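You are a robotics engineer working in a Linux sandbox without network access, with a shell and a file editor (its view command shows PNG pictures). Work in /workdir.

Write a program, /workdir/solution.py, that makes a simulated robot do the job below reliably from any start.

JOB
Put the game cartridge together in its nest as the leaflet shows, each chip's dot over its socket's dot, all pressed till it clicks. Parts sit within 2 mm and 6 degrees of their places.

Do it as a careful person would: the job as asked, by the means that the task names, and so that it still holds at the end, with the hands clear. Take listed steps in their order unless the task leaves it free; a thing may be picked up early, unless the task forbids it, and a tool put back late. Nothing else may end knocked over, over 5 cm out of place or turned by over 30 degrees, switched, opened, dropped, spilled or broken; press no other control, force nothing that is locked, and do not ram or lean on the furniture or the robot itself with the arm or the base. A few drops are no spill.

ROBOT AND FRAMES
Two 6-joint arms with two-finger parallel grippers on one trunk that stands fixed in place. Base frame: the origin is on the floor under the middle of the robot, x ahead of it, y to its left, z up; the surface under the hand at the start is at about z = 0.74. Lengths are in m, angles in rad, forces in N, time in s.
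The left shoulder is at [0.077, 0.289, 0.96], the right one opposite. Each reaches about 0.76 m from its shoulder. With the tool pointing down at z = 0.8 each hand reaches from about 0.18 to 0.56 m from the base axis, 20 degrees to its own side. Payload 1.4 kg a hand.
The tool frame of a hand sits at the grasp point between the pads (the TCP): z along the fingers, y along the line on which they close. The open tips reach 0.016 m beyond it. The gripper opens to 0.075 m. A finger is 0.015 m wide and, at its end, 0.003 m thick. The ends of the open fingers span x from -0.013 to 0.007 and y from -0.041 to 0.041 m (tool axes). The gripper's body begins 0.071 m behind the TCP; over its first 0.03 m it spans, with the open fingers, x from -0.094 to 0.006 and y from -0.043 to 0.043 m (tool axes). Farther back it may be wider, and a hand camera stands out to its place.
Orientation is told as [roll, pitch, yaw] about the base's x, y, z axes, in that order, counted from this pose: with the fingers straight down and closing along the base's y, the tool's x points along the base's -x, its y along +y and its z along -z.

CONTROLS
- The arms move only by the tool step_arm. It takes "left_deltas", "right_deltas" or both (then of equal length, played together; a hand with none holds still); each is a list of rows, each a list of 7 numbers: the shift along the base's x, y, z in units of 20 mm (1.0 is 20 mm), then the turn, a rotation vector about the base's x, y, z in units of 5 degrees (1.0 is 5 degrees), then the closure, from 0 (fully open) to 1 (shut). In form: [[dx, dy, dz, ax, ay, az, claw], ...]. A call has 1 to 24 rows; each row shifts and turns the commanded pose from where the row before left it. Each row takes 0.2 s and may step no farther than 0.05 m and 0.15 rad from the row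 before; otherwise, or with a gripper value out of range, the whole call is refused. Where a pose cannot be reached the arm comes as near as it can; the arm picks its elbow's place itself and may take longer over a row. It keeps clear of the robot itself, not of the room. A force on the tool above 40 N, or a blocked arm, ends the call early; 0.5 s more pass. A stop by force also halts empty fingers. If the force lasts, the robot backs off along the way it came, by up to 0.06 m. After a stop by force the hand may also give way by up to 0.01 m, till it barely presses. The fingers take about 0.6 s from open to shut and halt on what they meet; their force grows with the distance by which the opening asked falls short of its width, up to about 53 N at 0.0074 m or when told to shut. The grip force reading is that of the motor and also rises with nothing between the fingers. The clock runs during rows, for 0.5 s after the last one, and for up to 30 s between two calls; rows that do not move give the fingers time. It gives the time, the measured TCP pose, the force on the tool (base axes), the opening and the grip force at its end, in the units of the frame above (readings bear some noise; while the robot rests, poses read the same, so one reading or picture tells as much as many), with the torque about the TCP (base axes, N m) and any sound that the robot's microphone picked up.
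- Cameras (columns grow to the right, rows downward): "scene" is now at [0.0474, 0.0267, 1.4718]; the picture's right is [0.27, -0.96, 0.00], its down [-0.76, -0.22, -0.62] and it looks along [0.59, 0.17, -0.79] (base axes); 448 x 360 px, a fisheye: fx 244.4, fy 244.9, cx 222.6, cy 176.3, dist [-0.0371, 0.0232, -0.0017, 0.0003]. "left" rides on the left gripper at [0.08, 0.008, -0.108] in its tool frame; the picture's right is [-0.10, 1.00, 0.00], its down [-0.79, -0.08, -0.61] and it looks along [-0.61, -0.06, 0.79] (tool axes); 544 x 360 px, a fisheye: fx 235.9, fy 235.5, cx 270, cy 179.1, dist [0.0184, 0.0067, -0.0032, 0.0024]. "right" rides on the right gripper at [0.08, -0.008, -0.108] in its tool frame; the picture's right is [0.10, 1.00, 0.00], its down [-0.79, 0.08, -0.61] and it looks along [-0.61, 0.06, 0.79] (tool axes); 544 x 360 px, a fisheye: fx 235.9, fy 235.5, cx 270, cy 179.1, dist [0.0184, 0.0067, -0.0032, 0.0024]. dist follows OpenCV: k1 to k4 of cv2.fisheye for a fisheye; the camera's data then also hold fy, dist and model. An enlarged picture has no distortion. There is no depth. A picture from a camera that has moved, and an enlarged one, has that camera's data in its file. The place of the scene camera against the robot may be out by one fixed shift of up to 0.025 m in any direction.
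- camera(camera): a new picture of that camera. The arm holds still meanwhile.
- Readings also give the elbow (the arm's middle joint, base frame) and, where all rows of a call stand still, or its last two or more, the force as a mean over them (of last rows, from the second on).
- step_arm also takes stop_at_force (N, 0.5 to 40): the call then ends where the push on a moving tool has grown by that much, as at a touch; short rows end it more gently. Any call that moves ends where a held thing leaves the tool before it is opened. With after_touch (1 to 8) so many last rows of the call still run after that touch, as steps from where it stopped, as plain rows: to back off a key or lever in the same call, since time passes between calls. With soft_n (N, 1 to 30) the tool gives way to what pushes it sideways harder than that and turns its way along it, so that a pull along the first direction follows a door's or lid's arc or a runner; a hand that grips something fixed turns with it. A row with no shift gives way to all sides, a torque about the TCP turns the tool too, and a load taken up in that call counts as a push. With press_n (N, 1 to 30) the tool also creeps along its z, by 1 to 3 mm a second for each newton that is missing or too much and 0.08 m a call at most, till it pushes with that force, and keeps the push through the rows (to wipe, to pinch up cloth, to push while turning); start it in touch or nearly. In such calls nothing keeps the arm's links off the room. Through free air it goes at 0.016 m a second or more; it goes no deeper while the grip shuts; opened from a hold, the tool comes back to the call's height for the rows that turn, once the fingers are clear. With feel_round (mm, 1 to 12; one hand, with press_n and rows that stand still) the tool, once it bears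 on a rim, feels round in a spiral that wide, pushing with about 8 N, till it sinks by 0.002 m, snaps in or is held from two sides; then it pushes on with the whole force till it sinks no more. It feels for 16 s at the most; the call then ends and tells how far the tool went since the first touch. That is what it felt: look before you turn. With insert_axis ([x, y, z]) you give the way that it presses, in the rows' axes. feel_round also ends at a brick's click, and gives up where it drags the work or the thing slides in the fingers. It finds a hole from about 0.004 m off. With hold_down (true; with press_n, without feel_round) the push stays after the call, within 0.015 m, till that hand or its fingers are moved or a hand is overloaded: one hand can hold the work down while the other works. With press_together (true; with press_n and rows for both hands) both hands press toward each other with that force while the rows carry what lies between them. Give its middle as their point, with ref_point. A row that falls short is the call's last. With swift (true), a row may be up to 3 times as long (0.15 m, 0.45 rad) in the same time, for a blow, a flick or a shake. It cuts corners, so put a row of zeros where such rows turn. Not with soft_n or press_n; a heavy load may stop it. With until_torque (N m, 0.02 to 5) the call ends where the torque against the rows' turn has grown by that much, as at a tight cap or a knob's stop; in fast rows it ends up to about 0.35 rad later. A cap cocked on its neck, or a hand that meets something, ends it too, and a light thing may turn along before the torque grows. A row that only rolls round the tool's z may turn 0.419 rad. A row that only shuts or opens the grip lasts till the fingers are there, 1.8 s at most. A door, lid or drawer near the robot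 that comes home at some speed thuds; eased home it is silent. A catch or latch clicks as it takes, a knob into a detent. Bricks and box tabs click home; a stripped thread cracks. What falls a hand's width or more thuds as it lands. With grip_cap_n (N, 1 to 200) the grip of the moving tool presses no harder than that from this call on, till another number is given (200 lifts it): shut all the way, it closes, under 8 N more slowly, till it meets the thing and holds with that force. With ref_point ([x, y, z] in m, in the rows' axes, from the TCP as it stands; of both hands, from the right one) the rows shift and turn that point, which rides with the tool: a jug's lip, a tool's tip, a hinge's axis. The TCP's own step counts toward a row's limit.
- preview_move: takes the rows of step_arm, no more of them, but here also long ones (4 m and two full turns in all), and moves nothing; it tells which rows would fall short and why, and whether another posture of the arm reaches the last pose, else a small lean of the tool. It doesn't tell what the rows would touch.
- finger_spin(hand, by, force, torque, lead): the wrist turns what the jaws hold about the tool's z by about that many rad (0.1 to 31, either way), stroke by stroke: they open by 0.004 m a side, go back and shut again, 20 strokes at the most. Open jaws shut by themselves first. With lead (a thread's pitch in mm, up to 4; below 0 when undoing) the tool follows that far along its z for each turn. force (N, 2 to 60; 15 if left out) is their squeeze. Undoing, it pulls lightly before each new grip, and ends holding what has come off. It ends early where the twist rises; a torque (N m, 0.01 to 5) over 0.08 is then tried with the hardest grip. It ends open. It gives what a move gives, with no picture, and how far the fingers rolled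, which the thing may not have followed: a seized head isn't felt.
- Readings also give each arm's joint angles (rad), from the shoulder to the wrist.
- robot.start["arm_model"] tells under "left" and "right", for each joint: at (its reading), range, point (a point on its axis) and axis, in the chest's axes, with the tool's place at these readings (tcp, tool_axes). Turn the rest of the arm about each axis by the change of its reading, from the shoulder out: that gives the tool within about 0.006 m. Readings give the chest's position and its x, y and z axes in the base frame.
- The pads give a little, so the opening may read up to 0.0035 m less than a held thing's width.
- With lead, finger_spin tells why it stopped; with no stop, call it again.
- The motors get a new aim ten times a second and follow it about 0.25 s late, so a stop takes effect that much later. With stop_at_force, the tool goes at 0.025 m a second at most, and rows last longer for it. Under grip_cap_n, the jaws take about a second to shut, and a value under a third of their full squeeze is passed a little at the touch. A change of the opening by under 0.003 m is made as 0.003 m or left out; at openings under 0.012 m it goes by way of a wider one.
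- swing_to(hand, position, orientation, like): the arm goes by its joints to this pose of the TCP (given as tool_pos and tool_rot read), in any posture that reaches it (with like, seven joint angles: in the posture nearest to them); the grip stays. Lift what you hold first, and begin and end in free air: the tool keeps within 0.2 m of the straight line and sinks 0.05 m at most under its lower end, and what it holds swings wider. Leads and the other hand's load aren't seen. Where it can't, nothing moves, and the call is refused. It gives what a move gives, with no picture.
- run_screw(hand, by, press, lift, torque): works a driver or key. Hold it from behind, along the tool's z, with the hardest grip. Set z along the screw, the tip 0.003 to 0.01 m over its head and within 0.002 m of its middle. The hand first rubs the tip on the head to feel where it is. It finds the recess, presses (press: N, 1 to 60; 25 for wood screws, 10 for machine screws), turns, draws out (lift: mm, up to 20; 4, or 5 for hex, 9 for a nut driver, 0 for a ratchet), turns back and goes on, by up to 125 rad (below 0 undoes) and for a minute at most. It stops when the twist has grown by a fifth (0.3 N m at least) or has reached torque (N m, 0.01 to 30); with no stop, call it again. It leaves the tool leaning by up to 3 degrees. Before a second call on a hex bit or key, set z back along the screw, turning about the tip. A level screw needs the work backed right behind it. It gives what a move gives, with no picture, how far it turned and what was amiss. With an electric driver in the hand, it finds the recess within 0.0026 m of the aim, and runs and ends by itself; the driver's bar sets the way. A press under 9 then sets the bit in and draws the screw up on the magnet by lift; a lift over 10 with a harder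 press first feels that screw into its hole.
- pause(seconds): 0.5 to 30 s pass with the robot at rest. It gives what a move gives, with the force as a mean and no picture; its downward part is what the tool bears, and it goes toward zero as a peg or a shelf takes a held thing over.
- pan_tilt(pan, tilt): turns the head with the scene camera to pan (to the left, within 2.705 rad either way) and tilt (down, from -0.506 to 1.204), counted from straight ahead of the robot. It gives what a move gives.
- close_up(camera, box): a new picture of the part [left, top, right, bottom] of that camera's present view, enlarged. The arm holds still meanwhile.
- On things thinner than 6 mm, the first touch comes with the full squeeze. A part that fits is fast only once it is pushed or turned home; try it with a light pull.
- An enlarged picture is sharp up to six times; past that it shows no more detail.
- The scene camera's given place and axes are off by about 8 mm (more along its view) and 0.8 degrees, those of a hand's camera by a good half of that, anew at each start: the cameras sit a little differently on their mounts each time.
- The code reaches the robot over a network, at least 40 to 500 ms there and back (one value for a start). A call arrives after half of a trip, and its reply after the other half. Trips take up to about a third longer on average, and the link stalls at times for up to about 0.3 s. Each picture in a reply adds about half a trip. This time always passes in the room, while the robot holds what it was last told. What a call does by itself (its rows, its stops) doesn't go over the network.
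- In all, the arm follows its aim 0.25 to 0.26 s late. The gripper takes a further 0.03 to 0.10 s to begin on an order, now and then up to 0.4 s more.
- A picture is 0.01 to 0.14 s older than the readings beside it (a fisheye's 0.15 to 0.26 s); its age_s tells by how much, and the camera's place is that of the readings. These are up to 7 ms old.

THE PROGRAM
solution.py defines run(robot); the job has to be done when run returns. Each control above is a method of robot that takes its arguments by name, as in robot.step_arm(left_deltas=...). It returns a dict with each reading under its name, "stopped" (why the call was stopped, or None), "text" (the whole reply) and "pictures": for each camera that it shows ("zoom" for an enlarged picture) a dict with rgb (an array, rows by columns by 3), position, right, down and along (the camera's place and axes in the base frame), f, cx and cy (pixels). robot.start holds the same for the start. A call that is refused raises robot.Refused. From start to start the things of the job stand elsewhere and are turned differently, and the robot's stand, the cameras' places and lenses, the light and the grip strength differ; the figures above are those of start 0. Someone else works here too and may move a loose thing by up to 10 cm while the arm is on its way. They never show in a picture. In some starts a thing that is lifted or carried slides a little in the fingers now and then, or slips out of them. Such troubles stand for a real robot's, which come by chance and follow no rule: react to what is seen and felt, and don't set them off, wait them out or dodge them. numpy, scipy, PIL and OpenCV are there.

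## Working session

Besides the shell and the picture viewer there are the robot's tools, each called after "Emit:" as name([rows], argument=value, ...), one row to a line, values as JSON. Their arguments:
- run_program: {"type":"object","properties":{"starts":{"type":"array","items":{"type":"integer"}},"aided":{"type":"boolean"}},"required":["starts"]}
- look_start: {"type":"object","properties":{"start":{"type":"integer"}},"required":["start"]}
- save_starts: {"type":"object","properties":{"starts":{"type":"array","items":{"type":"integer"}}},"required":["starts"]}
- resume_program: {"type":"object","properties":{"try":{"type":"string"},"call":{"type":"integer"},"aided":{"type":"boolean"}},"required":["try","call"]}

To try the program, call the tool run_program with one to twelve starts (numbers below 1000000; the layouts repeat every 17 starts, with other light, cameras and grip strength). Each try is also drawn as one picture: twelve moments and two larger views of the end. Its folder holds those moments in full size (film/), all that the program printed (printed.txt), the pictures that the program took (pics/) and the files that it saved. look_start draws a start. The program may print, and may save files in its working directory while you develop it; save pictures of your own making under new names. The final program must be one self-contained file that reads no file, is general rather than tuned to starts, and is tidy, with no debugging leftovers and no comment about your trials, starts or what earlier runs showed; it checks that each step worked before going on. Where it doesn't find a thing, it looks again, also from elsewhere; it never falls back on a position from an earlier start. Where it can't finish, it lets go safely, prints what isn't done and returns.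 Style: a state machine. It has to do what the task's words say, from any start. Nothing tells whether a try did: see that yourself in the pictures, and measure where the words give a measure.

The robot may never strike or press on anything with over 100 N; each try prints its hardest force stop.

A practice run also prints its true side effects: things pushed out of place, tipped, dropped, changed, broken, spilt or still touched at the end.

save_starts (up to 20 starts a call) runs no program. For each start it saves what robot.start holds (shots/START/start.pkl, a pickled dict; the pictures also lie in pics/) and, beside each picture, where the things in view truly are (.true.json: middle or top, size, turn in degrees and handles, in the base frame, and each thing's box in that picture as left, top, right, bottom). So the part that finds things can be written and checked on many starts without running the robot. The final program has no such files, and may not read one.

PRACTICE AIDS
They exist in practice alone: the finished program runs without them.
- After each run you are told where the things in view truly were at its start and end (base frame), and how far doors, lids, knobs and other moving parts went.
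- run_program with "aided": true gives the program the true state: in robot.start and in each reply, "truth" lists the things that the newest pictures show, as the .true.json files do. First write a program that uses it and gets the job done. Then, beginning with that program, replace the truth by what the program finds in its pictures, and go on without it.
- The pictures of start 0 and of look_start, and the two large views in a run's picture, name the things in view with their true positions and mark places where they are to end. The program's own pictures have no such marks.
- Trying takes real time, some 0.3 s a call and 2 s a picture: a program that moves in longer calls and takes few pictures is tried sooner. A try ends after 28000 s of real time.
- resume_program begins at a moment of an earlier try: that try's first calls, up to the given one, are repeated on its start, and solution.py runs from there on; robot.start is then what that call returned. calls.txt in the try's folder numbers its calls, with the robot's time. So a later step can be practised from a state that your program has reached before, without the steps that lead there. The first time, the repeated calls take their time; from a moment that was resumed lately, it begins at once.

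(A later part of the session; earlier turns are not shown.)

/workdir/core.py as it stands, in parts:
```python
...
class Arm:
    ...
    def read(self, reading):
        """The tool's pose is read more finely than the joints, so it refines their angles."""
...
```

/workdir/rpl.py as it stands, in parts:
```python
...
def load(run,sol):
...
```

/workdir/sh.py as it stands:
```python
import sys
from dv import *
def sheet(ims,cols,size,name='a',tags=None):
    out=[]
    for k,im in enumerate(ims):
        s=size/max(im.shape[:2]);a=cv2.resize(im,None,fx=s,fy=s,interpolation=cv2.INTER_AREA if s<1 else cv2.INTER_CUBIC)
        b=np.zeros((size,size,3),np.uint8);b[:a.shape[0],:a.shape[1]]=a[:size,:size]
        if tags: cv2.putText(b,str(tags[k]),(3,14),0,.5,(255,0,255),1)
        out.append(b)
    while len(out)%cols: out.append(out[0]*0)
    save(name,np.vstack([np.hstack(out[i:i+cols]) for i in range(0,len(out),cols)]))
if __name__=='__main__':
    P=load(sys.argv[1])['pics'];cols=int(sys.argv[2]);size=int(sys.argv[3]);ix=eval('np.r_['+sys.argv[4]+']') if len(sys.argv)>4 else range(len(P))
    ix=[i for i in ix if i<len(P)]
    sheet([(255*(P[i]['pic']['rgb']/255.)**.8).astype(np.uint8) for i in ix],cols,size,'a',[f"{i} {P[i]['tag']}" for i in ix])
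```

View /workdir/runs/038_start47/film.png

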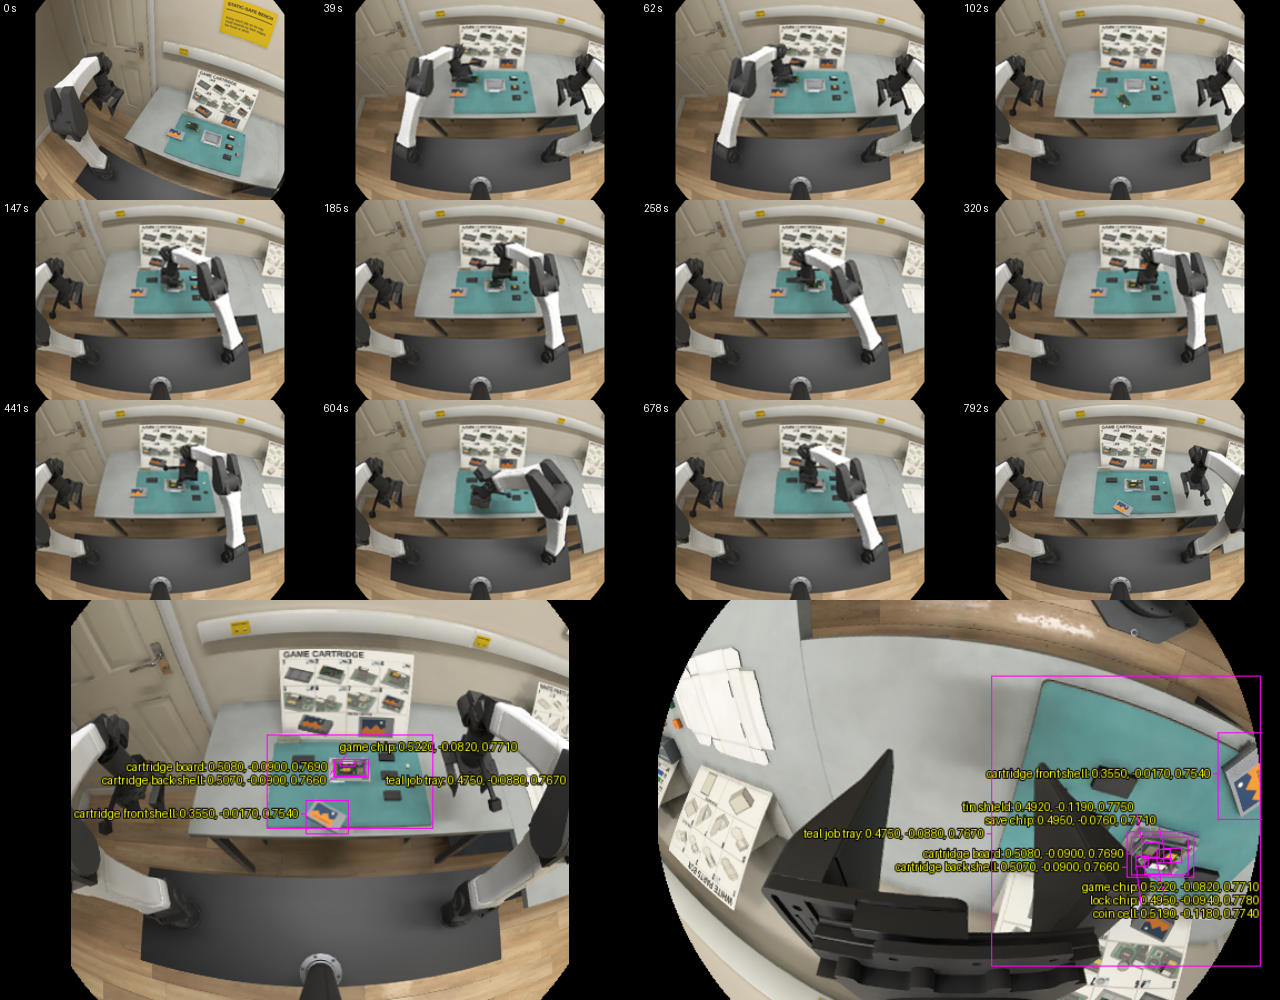

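```bash
cd /workdir && grep -H "does not go home" runs/*/log.txt | cut -c1-100; sed -n '/^\[438 /,/^\[470 /p' runs/038_start47/log.txt | cut -c1-150
```

```text
runs/038_start46/log.txt:[323 411s] TROUBLE it does not go home
[438 539s]   reg q 0.5 10 [ 0.09  0.19  0.19  0.02 -0.07  0.04] sd [0.9 0.9 1.1]
[438 539s] grasp 1.0 [-0.01 -1.42 -0.54 -0.47 -0.15 -0.19] [-0.37  0.48  0.43  0.14 -0.1   0.07]
[440 541s]   reg q 0.65 13 [-0.09 -0.36 -0.64 -0.07  0.03 -0.  ] sd [1.3 1.1 1.2]
[440 541s] watch 0.99 [ 0.01 -0.01 -0.   -0.    0.03  0.  ]
[440 541s] STATE carry front shell
[444 548s]   reg q 0.46 314 [-0.44 -5.93  3.48  1.17  0.09  0.46] sd [3.  3.  3.1]
[444 548s] watch 0.97 [-0.   -0.01  0.   -0.    0.01  0.01]
[444 548s] STATE insert front shell
[446 550s]   reg q 0.61 204 [ 1.77  1.75  1.37 -0.16 -0.28 -0.48] sd [0.9 0.9 0.9]
[446 550s] watch 0.99 [-0.01 -0.    0.01  0.01  0.    0.04]
[448 552s]   reg q 0.59 224 [-0.42 -9.49 -1.88  1.08  0.23  0.68] sd [0.9 0.9 0.9]
[448 552s] watch 0.98 [-0.01 -0.    0.01  0.01  0.    0.04]
[448 552s] steer [ 2.23 11.39  1.42 -0.79 -0.78 -0.55] 0.72 25.23
[450 554s]   reg q 0.49 266 [  0.1  -15.    -0.08   0.74   0.17  -0.11] sd [0.9 0.9 1. ]
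[450 554s] watch 0.98 [-0.01 -0.    0.01  0.01 -0.    0.04]
[450 554s] steer [-0.44 12.72 -0.42 -2.24  0.01  0.19] 0.73 28.42
[452 556s]   reg q 0.43 304 [ -6.   -64.03   6.97   2.68  -0.68  -1.6 ] sd [0.9 1.  1. ]
[452 556s] watch 0.99 [-0.01 -0.    0.01  0.01  0.01  0.03]
[452 556s] TROUBLE the hand's camera shows nothing known
[452 556s] STATE plan front shell
[452 556s] route right 57.1 89.55 29.55 True [ 0.59  0.19 13.83] 89.51
[452 556s] STATE carry front shell
[455 560s]   reg q 0.54 203 [-3.68 -1.73  3.9   0.54 -0.42 -0.1 ] sd [1.3 1.3 1.4]
[455 560s] watch 0.99 [-0.02 -0.    0.02  0.02  0.    0.03]
[455 560s] STATE insert front shell
[457 562s]   reg q 0.49 280 [-0.06 -1.96 -0.41 -0.17 -0.    0.18] sd [0.9 0.9 1. ]
[457 562s] watch 0.99 [-0.01 -0.    0.02  0.02  0.01  0.04]
[459 564s]   reg q 0.5 213 [ 0.96 -1.31 -0.21 -0.17 -0.11 -0.11] sd [0.9 0.9 0.9]
[459 564s] watch 0.98 [-0.02 -0.    0.03  0.01 -0.    0.04]
[459 564s] steer [-0.68  2.04 -1.17  0.29  0.11  0.13] 1.6 4.93
[461 566s]   reg q 0.54 219 [-1.01 -0.49 -1.17 -0.03  0.24 -0.  ] sd [0.9 0.9 0.9]
[461 566s] watch 0.97 [ 0.   -0.   -0.01  0.01  0.03  0.05]
[461 566s] steer [-0.45  1.96 -1.2  -0.08  0.01 -0.06] 0.83 4.72
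[464 570s]   reg q 0.49 239 [ -1.75 -54.72   1.61   2.61  -0.01  -0.38] sd [0.9 0.9 0.9]
[464 570s] watch 0.98 [-0.01  0.    0.01  0.01  0.02  0.04]
[464 570s] steer [ 0.5  54.67 -3.7  -3.57  0.08  0.27] 1.23 122.64
[466 571s]   reg q 0.2 341 [  0.29 -25.03  12.17  -0.67   2.8   -0.1 ] sd [1.1 1.2 1.2]
[466 571s] watch 0.99 [ 0.01 -0.   -0.01 -0.04  0.04  0.02]
[466 571s] TROUBLE the hand's camera shows nothing known
[466 571s] STATE plan front shell
[466 571s] route right 57.1 89.73 29.57 True [ 0.59  0.19 13.83] 89.48
[466 571s] STATE carry front shell
[469 576s]   reg q 0.15 342 [ 15.92 -68.42  10.72  -9.35  -7.73   5.66] sd [1.6 1.6 1.7]
[469 576s] watch 0.99 [ 0.01 -0.01  0.   -0.02  0.06  0.  ]
[469 576s] STATE insert front shell
[471 578s]   reg q 0.3 282 [  5.72 -52.34  -1.56  -1.67  -0.43   0.01] sd [1.8 1.8 1.9]
[471 578s] watch 0.98 [ 0.02 -0.01 -0.01  0.01  0.05  0.02]
[471 578s] TROUBLE the hand's camera shows nothing known
[471 578s] STATE plan front shell
[471 578s] route right 57.1 89.28 29.58 True [ 0.59  0.19 13.83] 89.5
[471 578s] STATE carry front shell
[474 582s]   reg q 0.27 226 [ 1.28 -0.07  4.64 -5.06  0.54 -0.91] sd [2.  2.  2.1]
[474 582s] watch 0.99 [ 0.01 -0.01  0.01 -0.02  0.06  0.01]
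[474 582s] STATE insert front shell
[476 584s]   reg q 0.39 298 [  6.53 -17.55  -1.17   6.1    1.19   2.02] sd [2.2 2.2 2.3]
[476 584s] watch 0.99 [ 0.01 -0.01 -0.01  0.01  0.05  0.02]
[476 584s] TROUBLE the hand's camera shows nothing known
[476 584s] STATE plan front shell
[476 584s] route right 57.1 89.44 29.58 False [-135.    0.    0.] 89.83
[476 584s] STATE carry front shell
[479 600s]   reg q 0.22 569 [-59.61 -28.51  14.68  -7.68  -5.69  -8.01] sd [4.2 3.1 3.4]
[480 600s]   reg q 0.02 50 [ 5.61 -0.93  1.65  0.08 -0.69 -0.53] sd [4.3 3.2 3.5]
[480 600s] watch 0.97 [-0.   -0.   -0.    0.03 -0.01 -0.01]
[480 600s] STATE set_down front shell
[481 600s]   reg q 0.2 665 [-49.49 -46.05  -1.06  -3.36  -9.05  -2.93] sd [4.4 3.3 3.6]
[483 604s]   reg q 0.14 863 [58.03 10.61 18.39 -0.36  0.14  4.88] sd [4.6 3.4 3.6]
[485 606s]   reg q 0.22 485 [ -8.39 -25.76   0.15  -1.98   1.11  -0.37] sd [4.8 3.5 3.6]
[488 610s]   reg q 0.14 751 [56.26 21.16 20.72 -2.58 -1.85 -1.25] sd [4.9 3.6 3.7]
[488 610s] set [ 0.35 -1.78  2.23  0.13 -0.14 -0.34]
[490 614s] let go 10.1
[491 616s] STATE locate front shell
[494 619s]   reg q 0.15 1423 [10.98 23.38  1.74 -0.04 -5.15 -1.64] sd [4.7 4.6 4.3]
[494 619s] TROUBLE the hand's camera shows nothing known
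[494 619s] STATE locate front shell
[496 624s]   reg q 0.22 1200 [  1.65 -13.56 -13.92  -2.48   0.85   0.5 ] sd [5.3 5.  4.8]
[496 624s] TROUBLE the hand's camera shows nothing known
[496 624s] STATE locate front shell
[498 628s]   reg q 0.71 1762 [ 8.91 88.98 -5.71 -4.29 -8.36 -0.66] sd [6.4 5.2 5.3]
[498 628s] tilted 0.25 0.25 0.58 [-133.      6.44   -0.63]
[498 628s] seek 12 0.25 [-133.08    6.91   -0.    178.29    0.  ]
[498 628s] found False
[498 628s] through 25 0.06
[498 628s] through 26 0.09
[498 628s] tilted 0.38 0.47 1.7 [-130.51   55.88   -3.02]
[498 628s] seek 55 0.47 [-130.51   55.88   -3.02   -1.52    1.7 ]
[498 628s] found False
[498 628s] TROUBLE it is not where it was expected
[498 628s] STATE locate front shell
[500 635s]   reg q 0.8 1611 [ 0.71  1.35  1.37  0.45 -0.16  0.12] sd [3.9 2.7 3.3]
[500 635s] tilted 0.22 0.3 16.55 [-145.94    7.85   -1.35]
[500 635s] seek 12 0.3 [-145.94    7.85   -1.35  178.5    16.55]
[500 635s] found False
[500 635s] tilted 0.37 0.46 2.94 [-131.43   57.18   -2.26]
[500 635s] seek 55 0.46 [-131.43   57.18   -2.26   -1.65    2.94]
[500 635s] found False
[500 635s] TROUBLE it is not where it was expected
[500 635s] STATE locate front shell
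[500 635s] STATE search front shell
[502 642s] through 194 0.81
[502 642s] through 192 0.8
[502 642s] through 124 0.78
[502 642s] through 124 0.8
[503 642s] STATE locate front shell
[505 648s]   reg q 0.82 990 [ 0.43  0.94 -3.98 -0.19  0.19 -0.05] sd [1.7 1.7 1.5]
[505 648s] tilted 1.0 1.0 0.39 [-131.8    81.94    0.39]
[505 648s] seek 12 1.0 [-131.6    81.94    0.01   -1.6     0.  ]
[505 648s] found [-131.6    81.94    0.01   -1.6     0.  ]
[505 648s] STATE plan front shell
[505 648s] route right 58 88.4 5.0 True [ 0.59  0.19 13.83] 89.67
[505 648s] STATE pick front shell
[509 658s]   reg q 0.98 515 [ 0.72 -3.27  0.56  0.22  0.16 -0.3 ] sd [7.  7.1 6.9]
[511 661s]   reg q 0.94 448 [ 0.72 -0.31  0.22  0.05  0.07 -0.02] sd [0.8 0.9 0.8]
[511 661s] steer [-4.32 -0.27 -2.84 -0.4   0.45  0.09] 0.4 3.04
[513 662s]   reg q 0.96 419 [ 0.03 -0.33 -0.69 -0.09  0.06  0.09] sd [0.8 0.8 0.8]
[513 662s] steer [ 0.44  0.99  0.61 -0.5  -0.63  0.03] 0.43 0.69
[515 665s]   reg q 0.96 403 [ 0.52  0.19  0.5   0.06 -0.07  0.04] sd [0.8 0.9 0.8]
[515 665s] steer [-0.47 -0.72  0.28 -0.22  0.13  0.27] 0.18 0.57
[516 667s] closed 57.4 [ 0.47  0.72 -0.28  0.22 -0.13 -0.27] [-0.15  0.69 -0.24 -0.25 -0.34 -0.07]
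[517 667s]   reg q 0.35 7 [-0.35  0.04 -0.04 -0.02  0.04  0.03] sd [0.8 0.8 0.8]
[517 667s] grasp 0.92 [-0.    1.38 -0.76 -0.08  0.22 -0.15] [ 0.4   0.03  0.24  0.05 -0.69 -0.2 ]
[519 669s]   reg q 0.75 15 [-0.9  -0.35 -0.3  -0.1   0.14 -0.02] sd [1.1 1.2 1.1]
[519 669s] watch 0.93 [ 0.03 -0.01 -0.04  0.02  0.05 -0.01]
[519 669s] STATE carry front shell
[522 673s]   reg q 0.47 174 [-0.98 -5.49  2.55 -0.63  0.3   0.21] sd [2.5 2.8 3. ]
[522 673s] watch 0.91 [ 0.04 -0.02 -0.05  0.05  0.16 -0.05]
[522 673s] STATE insert front shell
[524 676s]   reg q 0.67 140 [ 0.99  0.29  0.66  0.13 -0.17 -0.05] sd [0.8 0.9 1. ]
[524 676s] watch 0.92 [ 0.03 -0.01 -0.03  0.01  0.17 -0.07]
[526 678s]   reg q 0.56 168 [-0.64 -4.48 -0.29 -0.36  0.33 -0.02] sd [0.8 0.9 0.9]
[526 678s] watch 0.91 [ 0.05 -0.01 -0.08  0.05  0.15 -0.07]
[526 678s] steer [-0.63  5.57 -2.01  0.39 -0.18  0.14] 0.85 13.23
[528 679s]   reg q 0.46 195 [ 0.22 -5.73 -0.56  2.9   1.35  0.62] sd [0.8 0.9 0.9]
[528 679s] watch 0.93 [ 0.08 -0.   -0.1  -0.03  0.22 -0.04]
[528 679s] steer [ 0.    5.54 -1.45 -4.12 -2.   -0.57] 0.04 13.22
[530 681s]   reg q 0.51 188 [ 3.51 -3.09 -1.33 -1.91  5.45 -0.41] sd [0.8 1.  1. ]
[530 681s] watch 0.92 [ 0.03 -0.13 -0.13  0.04  0.18 -0.05]
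[530 681s] steer [-3.84 -0.69 -0.8   1.53 -4.96  0.07] 0.76 8.45
[532 683s]   reg q 0.65 172 [-5.98 -3.78 -0.38 -0.92 -0.31 -1.03] sd [2.  1.9 2.2]
[532 683s] watch 0.93 [-0.16  0.03 -0.1  -0.13 -0.75  0.14]
[532 683s] steer [ 5.04  6.15 -5.24 -1.83  2.08  0.45] 1.73 22.04
[534 684s]   reg q 0.59 174 [-1.23 -5.69  5.68  0.67  1.47  0.3 ] sd [0.8 0.9 0.9]
[534 684s] watch 0.92 [-0.1   0.02 -0.19 -0.18 -0.66  0.11]
[534 684s] steer [ 1.56  6.52 -5.72 -3.7   0.43 -0.03] 1.0 18.75
[536 686s]   reg q 0.48 143 [  4.8  -22.19  -0.11   4.99   7.63   1.22] sd [0.8 0.9 0.9]
[536 686s] watch 0.93 [-0.19 -0.03 -0.21 -0.17 -0.68  0.1 ]
[536 686s] steer [-3.64 27.16 -2.63 -4.8  -5.76 -0.95] 1.39 61.89
[538 688s]   reg q 0.65 155 [-0.28 -7.03  7.22  0.24 -2.02  0.51] sd [0.9 1.1 1. ]
[538 688s] watch 0.91 [-0.11  0.02 -0.18 -0.2  -0.66  0.1 ]
[538 688s] steer [  0.25  22.57 -14.04   2.74   0.49   0.05] 0.28 57.3
[540 689s]   reg q 0.54 134 [-0.48 -6.78  2.91  5.48 -1.8   0.02] sd [0.8 0.9 0.9]
[540 689s] watch 0.91 [-0.08  0.01 -0.19 -0.2  -0.35  0.1 ]
[540 689s] steer [  2.18  29.54 -12.92  -1.2    1.04   0.74] 1.03 72.6
[541 689s]   reg q 0.86 83 [ 0.03 -0.   -0.01  0.01 -0.    0.01] sd [0.9 0.9 0.9]
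[541 689s] watch 0.91 [-0.07  0.02 -0.19 -0.2  -0.36  0.1 ]
[543 692s]   reg q 0.49 139 [2.69 2.19 1.84 0.46 0.6  1.04] sd [1.1 1.2 1.3]
[543 692s] watch 0.91 [-0.08  0.03 -0.17 -0.2  -0.36  0.1 ]
[545 695s]   reg q 0.56 127 [ 0.76 -7.44 -1.57  5.13  1.07  0.53] sd [0.8 1.  1. ]
[545 695s] watch 0.88 [ 0.46  1.38 -0.02 -0.83 -0.32  0.15]
[545 695s] SLID [ 0.46  1.38 -0.02 -0.83 -0.32  0.15]
[545 695s] steer [ -0.74  34.3  -12.99   0.35  -1.88  -0.44] 0.47 82.13
[546 697s] TEXT heard: pop
[547 697s]   reg q 0.45 234 [-0.88 -7.78  1.02  0.25  1.48 -0.56] sd [1.1 1.1 1. ]
[547 697s] watch 0.82 [-0.53 -1.25 -0.2   0.66 -0.49  0.08]
[547 697s] SLID [-0.53 -1.25 -0.2   0.66 -0.49  0.08]
[547 697s] TROUBLE the hand's camera shows nothing known
[547 697s] STATE plan front shell
[547 697s] route right 57.4 90.38 4.1 True [ 0.59  0.19 13.83] 89.73
[547 697s] STATE carry front shell
[551 702s]   reg q 0.47 129 [ 4.21 -0.9   5.39 -1.92 -5.27 -0.22] sd [1.4 1.5 1.4]
[551 702s] watch 0.9 [-0.    0.03 -0.02 -0.15 -0.03 -0.04]
[551 702s] STATE insert front shell
[553 704s]   reg q 0.34 247 [ 10.04 -41.84  10.1    0.6    5.43   0.68] sd [0.9 1.  1.1]
[553 704s] watch 0.94 [-0.04 -0.09  0.   -0.05 -0.06 -0.08]
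[553 704s] TROUBLE the hand's camera shows nothing known
[553 704s] STATE plan front shell
[553 704s] route right 57.4 89.81 4.04 True [ 0.59  0.19 13.83] 89.65
[553 704s] STATE carry front shell
[556 708s]   reg q 0.3 209 [ 12.82 -38.75   1.96  -1.88   7.12   0.4 ] sd [1.2 1.3 1.4]
[556 708s] watch 0.92 [-0.05 -0.08  0.01 -0.04 -0.08 -0.07]
[556 708s] STATE insert front shell
[558 710s]   reg q 0.31 219 [  9.05 -50.1    9.75   4.65   1.29   0.5 ] sd [1.4 1.6 1.7]
[558 710s] watch 0.94 [-0.04 -0.08  0.01 -0.04 -0.07 -0.07]
[558 710s] TROUBLE the hand's camera shows nothing known
[558 710s] STATE plan front shell
[558 710s] route right 57.4 90.31 4.03 True [ 0.59  0.19 13.83] 89.65
[558 710s] STATE carry front shell
[561 714s]   reg q 0.42 235 [  7.78 -44.07   3.12   6.16  -0.44   1.02] sd [1.6 1.8 1.9]
[561 714s] watch 0.93 [-0.05 -0.08  0.01 -0.04 -0.12 -0.07]
[561 714s] STATE insert front shell
[563 716s]   reg q 0.35 206 [  7.6  -38.2   12.37  -0.23   0.38   0.48] sd [1.8 2.  2.1]
[563 716s] watch 0.92 [-0.05 -0.08  0.01 -0.04 -0.12 -0.07]
[563 716s] TROUBLE the hand's camera shows nothing known
[563 716s] STATE plan front shell
[563 716s] route right 57.4 89.62 3.98 True [ 0.59  0.19 13.83] 89.65
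[563 716s] STATE carry front shell
[566 730s]   reg q 0.45 167 [ 1.53 -4.28  8.23 -0.19 -0.32 -0.14] sd [1.9 2.2 2.3]
[566 730s] watch 0.94 [-0.04 -0.08  0.01 -0.06 -0.05 -0.07]
[566 730s] STATE insert front shell
[568 733s]   reg q 0.4 220 [ 4.74 -6.88 12.1  -0.13  2.16  0.49] sd [2.1 2.4 2.5]
[568 733s] watch 0.93 [-0.03 -0.08  0.   -0.05  0.06 -0.07]
[568 733s] TROUBLE the hand's camera shows nothing known
[568 733s] STATE plan front shell
[568 733s] route right 57.4 89.5 4.15 True [ 0.59  0.19 13.83] 89.65
[568 733s] STATE carry front shell
[571 747s]   reg q 0.35 212 [  8.67 -39.87  12.38   3.07   0.41   0.96] sd [2.2 2.5 2.6]
[571 747s] watch 0.92 [-0.04 -0.08  0.   -0.05 -0.03 -0.07]
[571 747s] STATE insert front shell
[573 749s]   reg q 0.45 187 [ 4.31 -9.41 10.74 -0.03  0.31  0.26] sd [2.3 2.7 2.8]
[573 749s] watch 0.94 [-0.04 -0.08  0.   -0.05 -0.02 -0.07]
[575 751s]   reg q 0.7 122 [ 1.13 -7.77  7.98 -0.73  0.56 -0.27] sd [0.8 0.9 1. ]
[575 751s] watch 0.9 [-0.39 -0.04  0.08 -0.25 -2.54 -0.02]
[575 751s] SLID [-0.39 -0.04  0.08 -0.25 -2.54 -0.02]
[575 751s] steer [ -2.44  14.45 -25.14   0.53   0.5   -0.26] 0.66 45.17
[577 753s]   reg q 0.35 97 [-9.77 -4.23 -6.18 -1.22  2.2   0.3 ] sd [0.8 0.9 1. ]
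[577 753s] watch 0.89 [-0.45  0.06  0.15 -0.36 -3.15 -0.02]
[577 753s] SLID [-0.45  0.06  0.15 -0.36 -3.15 -0.02]
[577 753s] TROUBLE the hand's camera shows nothing known
[577 753s] STATE plan front shell
[577 753s] route right 57.4 89.3 -1.59 False [-135.    0.    0.] 60.0
[577 753s] STATE carry front shell
[579 766s]   reg q 0.09 32 [ 0.24  0.24  0.16  0.03 -0.05  0.05] sd [3.3 3.1 2.9]
[579 766s] watch 0.87 [-0.45  0.05  0.23 -0.3  -2.83 -0.04]
[579 766s] SLID [-0.45  0.05  0.23 -0.3  -2.83 -0.04]
[579 766s] STATE set_down front shell
[580 766s]   reg q 0.17 1412 [ 9.24 22.69  3.41  2.11 -4.96 -3.81] sd [3.4 3.2 2.9]
[582 770s]   reg q 0.19 1154 [-18.98  31.21  -2.36  -6.63  -2.92  -0.92] sd [3.4 3.3 3. ]
[584 773s]   reg q 0.16 1302 [-19.6   18.81   0.76 -12.36  -2.39  -0.28] sd [3.5 3.4 3.1]
[587 779s]   reg q 0.19 1243 [-22.73  10.76   2.41  -3.27  -2.31   1.11] sd [3.6 3.5 3.2]
[587 779s] set [ 4.18 -1.24 38.17  0.   -2.4   1.39]
[589 783s] let go 10.4
[590 785s] STATE locate front shell
[592 787s]   reg q 0.2 1821 [-30.7    0.88  -3.23   1.88  -8.96   8.87] sd [3.5 3.5 3.5]
[592 787s] TROUBLE the hand's camera shows nothing known
[592 787s] STATE withdraw front shell
[593 792s] STATE report front shell
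```

```bash
cd /workdir && cat rr.py pv.py | head -40
```

```text
import pickle,sys,numpy as np
np.set_printoptions(precision=3,suppress=True,linewidth=200)
R=pickle.load(open(f'runs/{sys.argv[1]}/rec.pkl','rb'))
for i in eval('np.r_['+sys.argv[2]+']'):
    m,k,r=R['log'][i-1]
    if m!='step_arm': continue
    s='left' if 'left_deltas' in k else 'right'
    d=np.array(k[s+'_deltas'])
    print(i,s,len(d),'sum',d[:,:3].sum(0)*20,d[:,3:6].sum(0)*5,'\n   pos',r[s+'_tool_pos'],r[s+'_tool_rot'],'q',r[s+'_joint angles'],'F',r[s+'_wrist_force'],'elbow',r[s+'_elbow'],'\n  ',r['text'].splitlines()[0][:330])
    if len(sys.argv)>3: print(d[:,:6]*[20,20,20,5,5,5])
"python3 pv.py RUN calls [cols size]: the raw pictures of these calls"
import sys,pickle,glob,cv2,numpy as np
run=sys.argv[1];rec=pickle.load(open(f'runs/{run}/rec.pkl','rb'));want=set(eval('np.r_['+sys.argv[2]+']').tolist())
F=sorted(glob.glob(f'runs/{run}/pics/*_zoom.png'),key=lambda f:int(f.split('/')[-1].split('_')[0]));L=[];N=int(sys.argv[4]) if len(sys.argv)>4 else 500;C=int(sys.argv[3]) if len(sys.argv)>3 else 3
for i,(m,k,r) in enumerate(rec['log'],1):
    if 'zoom' in r['pictures']:
        f=F.pop(0)
        if i in want:
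            im=cv2.resize(cv2.imread(f),(N,N),interpolation=cv2.INTER_AREA);im=(255*(im/255)**0.8).astype(np.uint8);cv2.putText(im,str(i),(4,16),0,.55,(255,255,0),1);L.append(im)
L+=[0*L[0]]*(-len(L)%C);cv2.imwrite('v/a.png',np.vstack([np.hstack(L[i:i+C]) for i in range(0,len(L),C)]))
```

```bash
cd /workdir && cat rz.py; python3 rz.py 038_start47 sol038.py 444,446,448,450,524,526 6 0 3 500 2>&1 | tail -3; cat replay.py
```

```text
"python3 rz.py RUN sol calls partindex [half mm] [cols]: zoomed crops round a part, raw and with overlay"
import sys,pickle,glob,cv2,numpy as np,importlib.util,io,contextlib
run=sys.argv[1];rec=pickle.load(open(f'runs/{run}/rec.pkl','rb'))
spec=importlib.util.spec_from_file_location('sol',sys.argv[2]);S=importlib.util.module_from_spec(spec);spec.loader.exec_module(S)
want=set(eval('np.r_['+sys.argv[3]+']').tolist());K=int(sys.argv[4]);H=float(sys.argv[5]) if len(sys.argv)>5 else 18;ims={};N=int(sys.argv[7]) if len(sys.argv)>7 else 380
FILES=sorted(glob.glob(f'runs/{run}/pics/*_zoom.png'),key=lambda f:int(f.split('/')[-1].split('_')[0]))
class End(BaseException):pass
class Rep:
    start=rec['start'];Refused=RuntimeError;k=0
    def __getattr__(s,m):
        def call(**kw):
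            if s.k>=len(rec['log']) or s.k>max(want): raise End
            mm,_,r=rec['log'][s.k];s.k+=1
            if mm!=m: print('diverged',s.k,m,mm,file=sys.stderr);raise End
            r=dict(r);r['pictures']={c:{**p,'rgb':cv2.imread(FILES.pop(0))[...,::-1].copy()} for c,p in r['pictures'].items()}
            return r
        return call
def hook(b,v):
    p=b.parts[K]
    if S.STATE['n'] in want and p.pose is not None:
        c=v.project(p.top);h=H*v.focal/np.linalg.norm(p.top-v.camera[:3,3]);k=N/(2*h)
        im=cv2.warpAffine(v.rgb,np.array([[k,0,N/2-k*c[0]],[0,k,N/2-k*c[1]]]),(N,N),flags=cv2.INTER_CUBIC)
        im=(255*(im/255)**0.75).astype(np.uint8)[...,::-1].copy()
        for q in (v.project(b.edges_of(v,p.shape,p.pose).points)-c)*k+N/2: cv2.circle(im,(int(q[0]*16),int(q[1]*16)),14,(0,0,255),-1,cv2.LINE_AA,4)
        cv2.putText(im,str(S.STATE['n']),(4,16),0,.5,(255,255,0),1);ims[S.STATE['n']]=im
S.STATE['draw']=hook
if hasattr(S.Hands,'take_best'):
    tb=S.Hands.take_best
    def g(self,*a):
        f=tb(self,*a);hook(self.bench,S.STATE['view']);return f
    S.Hands.take_best=g
try:
    with contextlib.redirect_stdout(io.StringIO()): S.run(Rep())
except End:pass
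C=int(sys.argv[6]) if len(sys.argv)>6 else 4;L=list(ims.values());L+=[0*L[0]]*(-len(L)%C)
cv2.imwrite(sys.argv[8] if len(sys.argv)>8 else 'v/a.png',np.vstack([np.hstack(L[i:i+C]) for i in range(0,len(L),C)]))
    for q in (v.project(b.edges_of(v,p.shape,p.pose).points)-c)*k+N/2: cv2.circle(im,(int(q[0]*16),int(q[1]*16)),14,(0,0,255),-1,cv2.LINE_AA,4)
                                                                                      ~~~^^^^^^^^^
OverflowError: cannot convert float infinity to integer
"python3 replay.py RUN [first:last:step calls to draw] [cols size]"
import sys,pickle,glob,cv2,numpy as np,importlib.util
from t1 import draw
from sh import sheet
run=sys.argv[1];rec=pickle.load(open(f'runs/{run}/rec.pkl','rb'))
spec=importlib.util.spec_from_file_location('sol','solution.py');S=importlib.util.module_from_spec(spec);spec.loader.exec_module(S)
want=set(eval('np.r_['+sys.argv[2]+']').tolist()) if len(sys.argv)>2 else set();ims={}
FILES=sorted(glob.glob(f'runs/{run}/pics/*_zoom.png'),key=lambda f:int(f.split('/')[-1].split('_')[0]))
class End(BaseException):pass
class Rep:
    replay=True;start=rec['start'];Refused=RuntimeError;k=0
    def __getattr__(s,m):
        def call(**kw):
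            if s.k>=len(rec['log']) or (want and s.k>max(want)): raise End
            mm,_,r=rec['log'][s.k];s.k+=1
            if mm!=m: print('diverged',s.k,m,mm);raise End
            r=dict(r);r['pictures']={c:{**p,'rgb':cv2.imread(FILES.pop(0))[...,::-1].copy()} for c,p in r['pictures'].items()}
            return r
        return call
def hook(b,v):
    if S.STATE['n'] in want:
        e=b.landmarks(v);sets=[e.points[v.clear(v.project(e.points))]]+[b.edges_of(v,p.shape,p.pose).points for p in b.parts if p.pose is not None and not p.measured]
        ims[S.STATE['n']]=draw(v,sets if 'raw' not in sys.argv else [])
S.STATE['draw']=hook
import io,contextlib
try:
    with contextlib.redirect_stdout(sys.stdout if "loud" in sys.argv else io.StringIO()): S.run(Rep())
except End:pass
if ims: sheet(list(ims.values()),int(sys.argv[3]) if len(sys.argv)>3 else 4,int(sys.argv[4]) if len(sys.argv)>4 else 480,'a',list(ims))
```

```bash
cd /workdir && python3 replay.py 038_start47 444,446,448,450,524,526 3 560 2>&1 | tail -3
```

```text
(no output)
```

View /workdir/v/a.png

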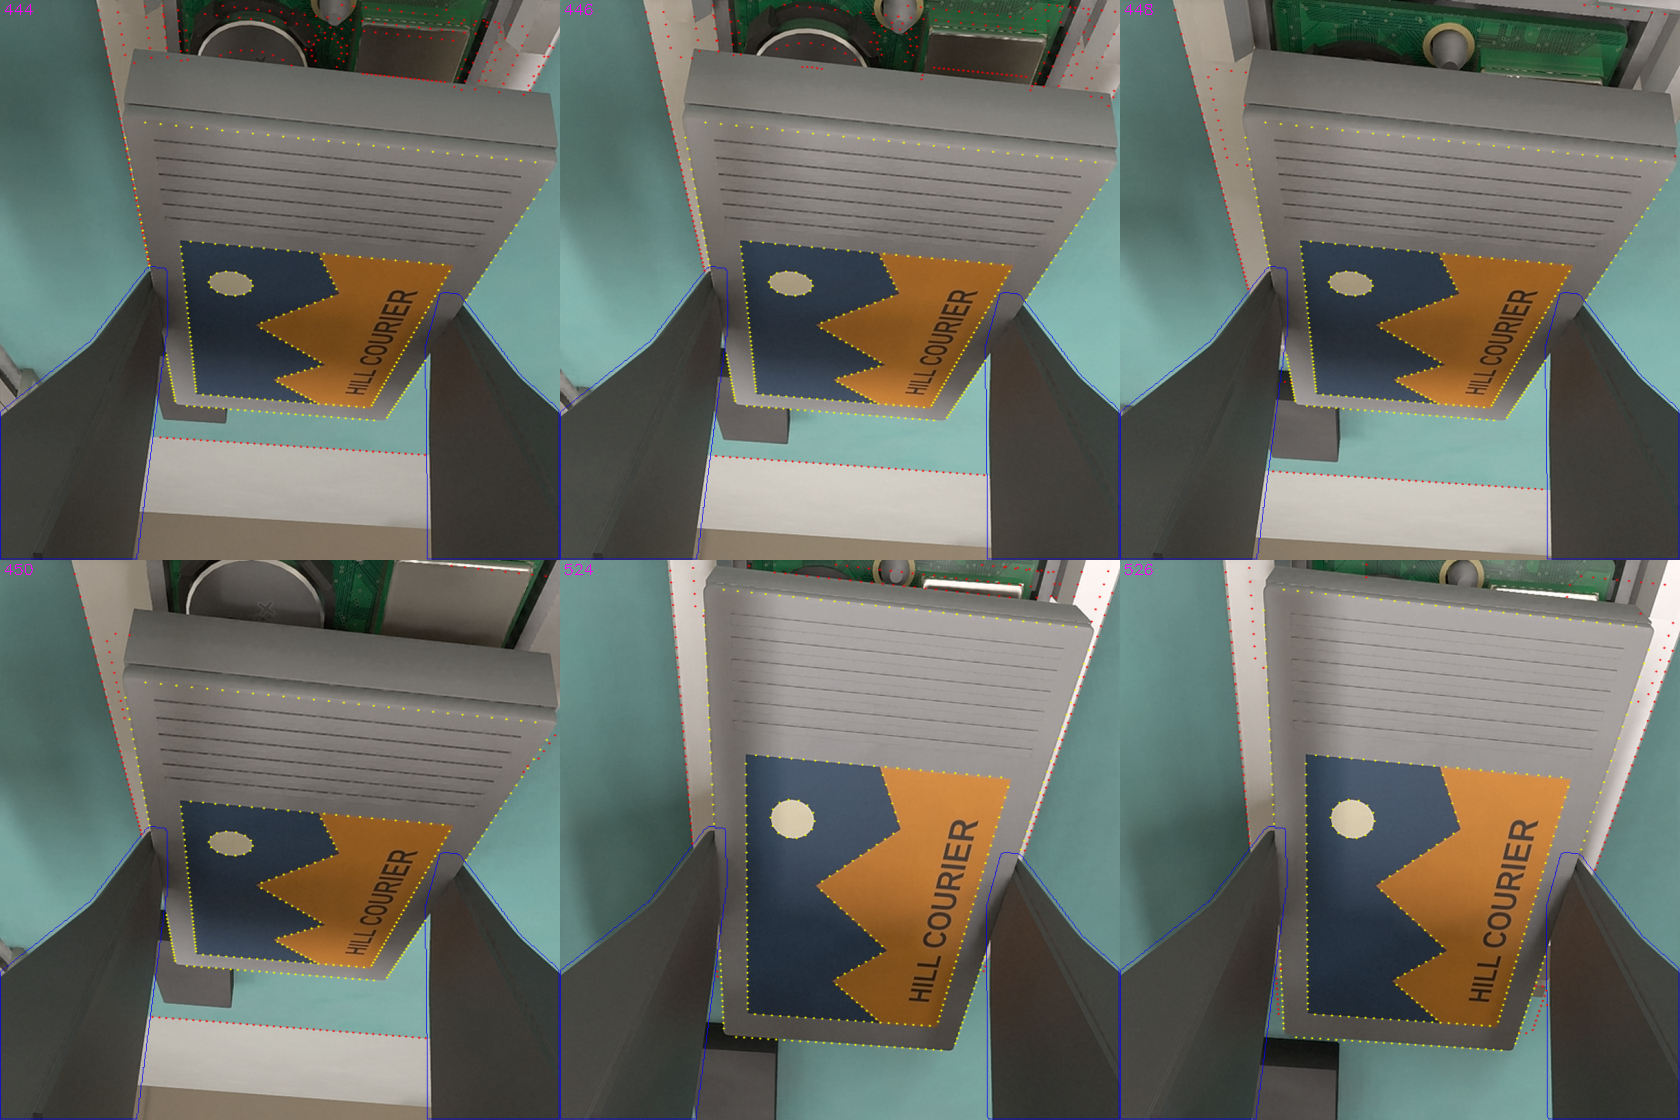

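```bash
cd /workdir && cat > rg.py <<'E'
import sys,glob,re,numpy as np,pickle,collections
rows=[]
for d in sorted(sum((glob.glob(f'runs/{p}*') for p in sys.argv[1:]),[])):
    try: rec=pickle.load(open(d+'/rec.pkl','rb'))
    except: continue
    st=''
    for l in open(d+'/log.txt'):
        m=re.match(r'\[(\d+) \d+s\] (.*)',l)
        if not m: continue
        t=m[2]
        if t.startswith('STATE'): st=' '.join(t.split()[1:3])
        m2=re.match(r'\s*reg q (\S+) (\d+) \[(.*?)\] sd \[(.*?)\]',t)
        if m2:
            k=rec['log'][int(m[1])-1][1]
            if k.get('camera')=='scene': continue
            rows.append((d[5:],int(m[1]),st,k['box'][2]-k['box'][0]>250,float(m2[1]),int(m2[2]),np.array(m2[3].split(),float),np.array(m2[4].split(),float)))
if __name__=='__main__':
  G=collections.defaultdict(list)
  for r in rows:
    if r[0] in('038_start46','038_start47'): continue
    G[r[2],r[3]].append(r)
  for k in sorted(G):
    g=G[k]
    if len(g)<8: continue
    q=np.array([r[4] for r in g]);n=np.array([r[5] for r in g]);z=np.array([np.abs(r[6][:3]/r[7]).max() for r in g])
    print(k,len(g),'q',np.percentile(q,[0,10,50]).round(2),'seen',np.percentile(n,[0,10,50]).astype(int),'z',np.percentile(z,[50,90,100]).round(1))
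E
python3 rg.py 035 038
```

```text
('calibrate None', True) 44 q [0.81 0.86 0.91] seen [ 661  874 1010] z [0.6 1.1 1.5]
('carry board', False) 28 q [0.77 0.78 0.81] seen [ 39  90 316] z [0.3 0.6 2.2]
('carry board', True) 23 q [0.74 0.77 0.81] seen [391 403 482] z [0.4 0.6 0.8]
('carry coin', False) 24 q [0.69 0.71 0.78] seen [ 907 1049 1325] z [0.6 1.1 1.5]
('carry coin', True) 12 q [0.68 0.7  0.79] seen [1072 1185 1333] z [0.6 0.7 0.9]
('carry front', False) 24 q [0.66 0.71 0.78] seen [125 160 268] z [0.7 1.7 2.1]
('carry front', True) 11 q [0.79 0.79 0.83] seen [301 314 384] z [0.5 0.9 0.9]
('carry game', False) 28 q [0.59 0.78 0.88] seen [ 889  929 1073] z [1.  1.8 2.4]
('carry lock', False) 22 q [0.75 0.76 0.81] seen [1339 1470 1558] z [0.3 0.9 3.2]
('carry lock', True) 22 q [0.74 0.79 0.82] seen [1578 1629 1727] z [0.5 0.8 1. ]
('carry save', False) 30 q [0.73 0.76 0.83] seen [ 223  363 1186] z [0.3 1.3 1.5]
('carry save', True) 22 q [0.72 0.76 0.8 ] seen [ 588 1236 1380] z [0.4 0.6 0.9]
('carry tin', False) 26 q [0.6  0.67 0.8 ] seen [ 851 1107 1197] z [0.7 1.2 2.2]
('insert board', False) 145 q [0.62 0.71 0.79] seen [291 334 388] z [0.8 2.4 6.2]
('insert coin', False) 157 q [0.63 0.68 0.76] seen [ 804  934 1251] z [1.  2.1 4.1]
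('insert front', False) 195 q [0.53 0.7  0.81] seen [152 192 268] z [0.9 2.4 3.8]
('insert game', False) 242 q [0.45 0.7  0.84] seen [734 841 916] z [1.  2.1 4.2]
('insert lock', False) 157 q [0.61 0.68 0.75] seen [1070 1380 1523] z [1.  1.9 3.4]
('insert save', False) 182 q [0.62 0.71 0.78] seen [ 873 1049 1172] z [0.7 1.7 3.9]
('insert tin', False) 123 q [0.57 0.68 0.77] seen [1009 1068 1125] z [0.9 1.9 3.7]
('inspect board', False) 22 q [0.69 0.74 0.85] seen [488 538 580] z [1.8 2.8 4.3]
('inspect coin', False) 45 q [0.65 0.71 0.79] seen [ 850 1063 1287] z [1.1 2.2 2.8]
('inspect front', False) 41 q [0.68 0.75 0.84] seen [212 245 306] z [1.4 2.2 5.8]
('inspect game', False) 51 q [0.58 0.66 0.79] seen [ 808  898 1008] z [1.2 2.3 4.7]
('inspect lock', False) 46 q [0.66 0.71 0.78] seen [1115 1375 1505] z [1.1 2.3 4.6]
('inspect save', False) 46 q [0.65 0.7  0.77] seen [1019 1166 1240] z [1.1 1.9 5.2]
('inspect tin', False) 27 q [0.5  0.59 0.66] seen [ 823 1089 1265] z [ 1.2  2.9 12.3]
('locate board', False) 22 q [0.4  0.78 0.95] seen [ 8 18 32] z [0.2 0.6 0.8]
('locate board', True) 35 q [0.81 0.82 0.86] seen [127 195 381] z [1.4 2.1 2.4]
('locate coin', False) 31 q [0.75 0.8  0.99] seen [ 48  82 180] z [0.5 1.1 1.7]
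('locate coin', True) 31 q [0.61 0.67 0.86] seen [220 291 591] z [0.9 1.7 3.1]
('locate front', False) 18 q [0.45 0.58 0.92] seen [ 9 11 70] z [0.3 0.8 1.4]
('locate front', True) 31 q [0.41 0.65 0.8 ] seen [ 24  39 808] z [0.9 2.3 4.7]
('locate game', False) 32 q [0.75 0.77 0.91] seen [105 131 215] z [0.4 1.  2.2]
('locate game', True) 32 q [0.73 0.79 0.87] seen [ 385  764 1043] z [0.9 1.4 1.8]
('locate lock', False) 29 q [0.71 0.77 0.91] seen [189 232 396] z [0.5 0.9 1.1]
('locate lock', True) 29 q [0.69 0.71 0.81] seen [ 414  624 1700] z [0.8 1.7 2.7]
('locate save', False) 36 q [0.74 0.81 0.94] seen [235 315 411] z [0.4 0.9 1.1]
('locate save', True) 36 q [0.66 0.76 0.8 ] seen [ 752  889 1336] z [1.3 2.1 3.7]
('locate tin', False) 27 q [0.78 0.81 0.97] seen [ 50 184 306] z [0.6 1.1 1.7]
('locate tin', True) 27 q [0.68 0.71 0.77] seen [ 306  524 1220] z [0.9 1.9 2.6]
('pick board', False) 61 q [0.   0.   0.35] seen [0 0 7] z [0.1 0.9 1.4]
('pick board', True) 203 q [0.72 0.82 0.88] seen [702 770 843] z [0.9 2.1 4. ]
('pick coin', False) 45 q [0.67 0.82 1.  ] seen [ 74  92 124] z [0.6 1.8 2.5]
('pick coin', True) 115 q [0.63 0.71 0.91] seen [245 300 425] z [0.9 2.2 3.8]
('pick front', False) 45 q [0.   0.17 0.8 ] seen [ 0  5 24] z [0.5 1.4 2.5]
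('pick front', True) 147 q [0.6  0.77 0.91] seen [331 340 463] z [0.8 1.8 3.5]
('pick game', False) 54 q [0.63 0.76 0.92] seen [ 96 102 115] z [0.7 2.1 4.4]
('pick game', True) 184 q [0.67 0.75 0.84] seen [553 631 746] z [0.9 2.3 7.5]
('pick lock', False) 46 q [0.81 0.86 0.95] seen [117 145 232] z [0.7 1.4 2. ]
('pick lock', True) 145 q [0.66 0.7  0.78] seen [ 791 1110 1422] z [0.7 1.6 2.5]
('pick save', False) 60 q [0.81 0.89 0.95] seen [ 83 186 250] z [0.6 1.3 2.1]
('pick save', True) 188 q [0.69 0.76 0.82] seen [ 687  899 1028] z [0.8 2.  3.3]
('pick tin', False) 47 q [0.81 0.85 0.98] seen [ 50  64 108] z [0.5 1.4 1.8]
('pick tin', True) 113 q [0.8  0.86 0.92] seen [294 337 403] z [0.9 1.9 2.9]
('press coin', False) 69 q [0.69 0.75 0.79] seen [ 827  941 1265] z [0.9 2.1 3.2]
('press front', False) 58 q [0.65 0.75 0.8 ] seen [197 224 293] z [1.1 1.9 7.2]
('press game', False) 69 q [0.6  0.73 0.82] seen [ 788  857 1021] z [1.  2.1 3.3]
('press lock', False) 85 q [0.67 0.72 0.81] seen [1061 1251 1418] z [1.  1.9 2.8]
('press save', False) 73 q [0.64 0.71 0.78] seen [1042 1119 1193] z [0.9 2.  3.2]
('press tin', False) 21 q [0.53 0.63 0.74] seen [ 899  971 1183] z [1.  2.2 7. ]
('set_down board', True) 24 q [0.72 0.83 0.89] seen [126 250 394] z [0.8 1.5 2.3]
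('set_down save', True) 32 q [0.79 0.82 0.89] seen [417 516 761] z [0.8 2.  2.7]
```

```bash
cd /workdir && python3 - <<'E'
import sys;sys.argv=['x','038']
exec(open('rg.py').read().split("if __name__")[0])
for r in rows:
    if r[2] in('carry front',) : print(r[0],r[1],r[3],r[4],r[5],r[6],r[7])
import cv2,glob
print(cv2.imread(sorted(glob.glob('runs/038_start47/pics/*_zoom.png'))[50]).shape)
E
```

```text
038_start41 342 True 0.88 390 [-1.57 -3.98 -0.06 -0.4  -0.07 -0.31] [3.9 4.2 3.6]
038_start41 343 False 0.82 274 [ 0.08 -0.04 -0.27  0.01  0.04  0.01] [0.8 0.8 0.7]
038_start41 345 False 0.86 264 [-0.3   0.26 -0.39  0.08  0.1   0.04] [0.8 0.8 0.7]
038_start42 492 True 0.79 400 [ 2.11  0.11  0.43 -0.47 -0.34  0.19] [4.7 4.4 4.5]
038_start42 493 False 0.86 305 [-1.2   0.77 -0.36  0.19  0.22  0.25] [0.8 0.8 0.8]
038_start43 441 True 0.83 314 [-4.68 -0.29 -1.82  1.14  0.35 -0.42] [5.4 5.1 5.8]
038_start43 442 False 0.79 158 [ 0.19 -0.06 -0.16 -0.18  0.03  0.24] [0.9 0.8 1. ]
038_start44 319 False 0.79 289 [ 0.56  1.33 -3.2   0.62  0.11  0.11] [3.4 3.4 3.2]
038_start45 661 False 0.78 267 [-3.84 -1.85  3.45  0.06  0.24  0.09] [1.8 1.9 2.1]
038_start45 682 False 0.71 276 [-0.79 -1.14 -1.57  0.1  -0.01 -0.09] [0.8 0.8 0.9]
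038_start47 444 False 0.46 314 [-0.44 -5.93  3.48  1.17  0.09  0.46] [3.  3.  3.1]
038_start47 455 False 0.54 203 [-3.68 -1.73  3.9   0.54 -0.42 -0.1 ] [1.3 1.3 1.4]
038_start47 469 False 0.15 342 [ 15.92 -68.42  10.72  -9.35  -7.73   5.66] [1.6 1.6 1.7]
038_start47 474 False 0.27 226 [ 1.28 -0.07  4.64 -5.06  0.54 -0.91] [2.  2.  2.1]
038_start47 479 True 0.22 569 [-59.61 -28.51  14.68  -7.68  -5.69  -8.01] [4.2 3.1 3.4]
038_start47 480 False 0.02 50 [ 5.61 -0.93  1.65  0.08 -0.69 -0.53] [4.3 3.2 3.5]
038_start47 522 False 0.47 174 [-0.98 -5.49  2.55 -0.63  0.3   0.21] [2.5 2.8 3. ]
038_start47 551 False 0.47 129 [ 4.21 -0.9   5.39 -1.92 -5.27 -0.22] [1.4 1.5 1.4]
038_start47 556 False 0.3 209 [ 12.82 -38.75   1.96  -1.88   7.12   0.4 ] [1.2 1.3 1.4]
038_start47 561 False 0.42 235 [  7.78 -44.07   3.12   6.16  -0.44   1.02] [1.6 1.8 1.9]
038_start47 566 False 0.45 167 [ 1.53 -4.28  8.23 -0.19 -0.32 -0.14] [1.9 2.2 2.3]
038_start47 571 False 0.35 212 [  8.67 -39.87  12.38   3.07   0.41   0.96] [2.2 2.5 2.6]
038_start47 579 False 0.09 32 [ 0.24  0.24  0.16  0.03 -0.05  0.05] [3.3 3.1 2.9]
038_start48 637 False 0.8 246 [-1.13 -3.22  3.09 -0.28 -0.    0.17] [2.9 3.2 3.2]
038_start48 639 False 0.75 292 [-0.92 -0.5  -1.24 -0.06  0.25 -0.03] [0.8 0.9 1. ]
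038_start49 448 True 0.83 332 [-0.95  3.23 -0.08  1.9  -0.63  0.38] [7.5 5.9 7. ]
038_start49 449 False 0.73 125 [ 0.6  -0.26  0.59 -0.1  -0.05  0.15] [0.9 0.7 1. ]
038_start50 403 False 0.66 262 [-1.45 -2.38  0.51  0.27 -0.23  0.33] [2.8 3.  3.3]
038_start55 382 True 0.81 424 [-0.11  0.29 -0.52  0.82  0.39  0.05] [6.1 7.1 7.2]
038_start55 383 False 0.74 246 [-0.04 -0.52  0.1  -0.07 -0.02  0.1 ] [0.8 0.9 0.9]
038_start56 443 True 0.86 301 [-0.7   3.44 -1.5   1.08  0.11  0.26] [4.9 5.1 5.8]
038_start56 444 False 0.8 205 [ 0.06 -0.03  0.19 -0.04 -0.02 -0.01] [0.8 0.9 1. ]
(544, 544, 3)
```

```bash
cd /workdir && python3 replay.py 038_start55 382,383 2 640 2>&1 | tail -3; cp v/a.png v/b.png; python3 replay.py 038_start43 441,442 2 640 2>&1 | tail -3; python3 -c "
import cv2,numpy as np
cv2.imwrite('v/a.png',np.vstack([cv2.imread('v/b.png'),cv2.imread('v/a.png')]))"
```

```text
(no output)
```

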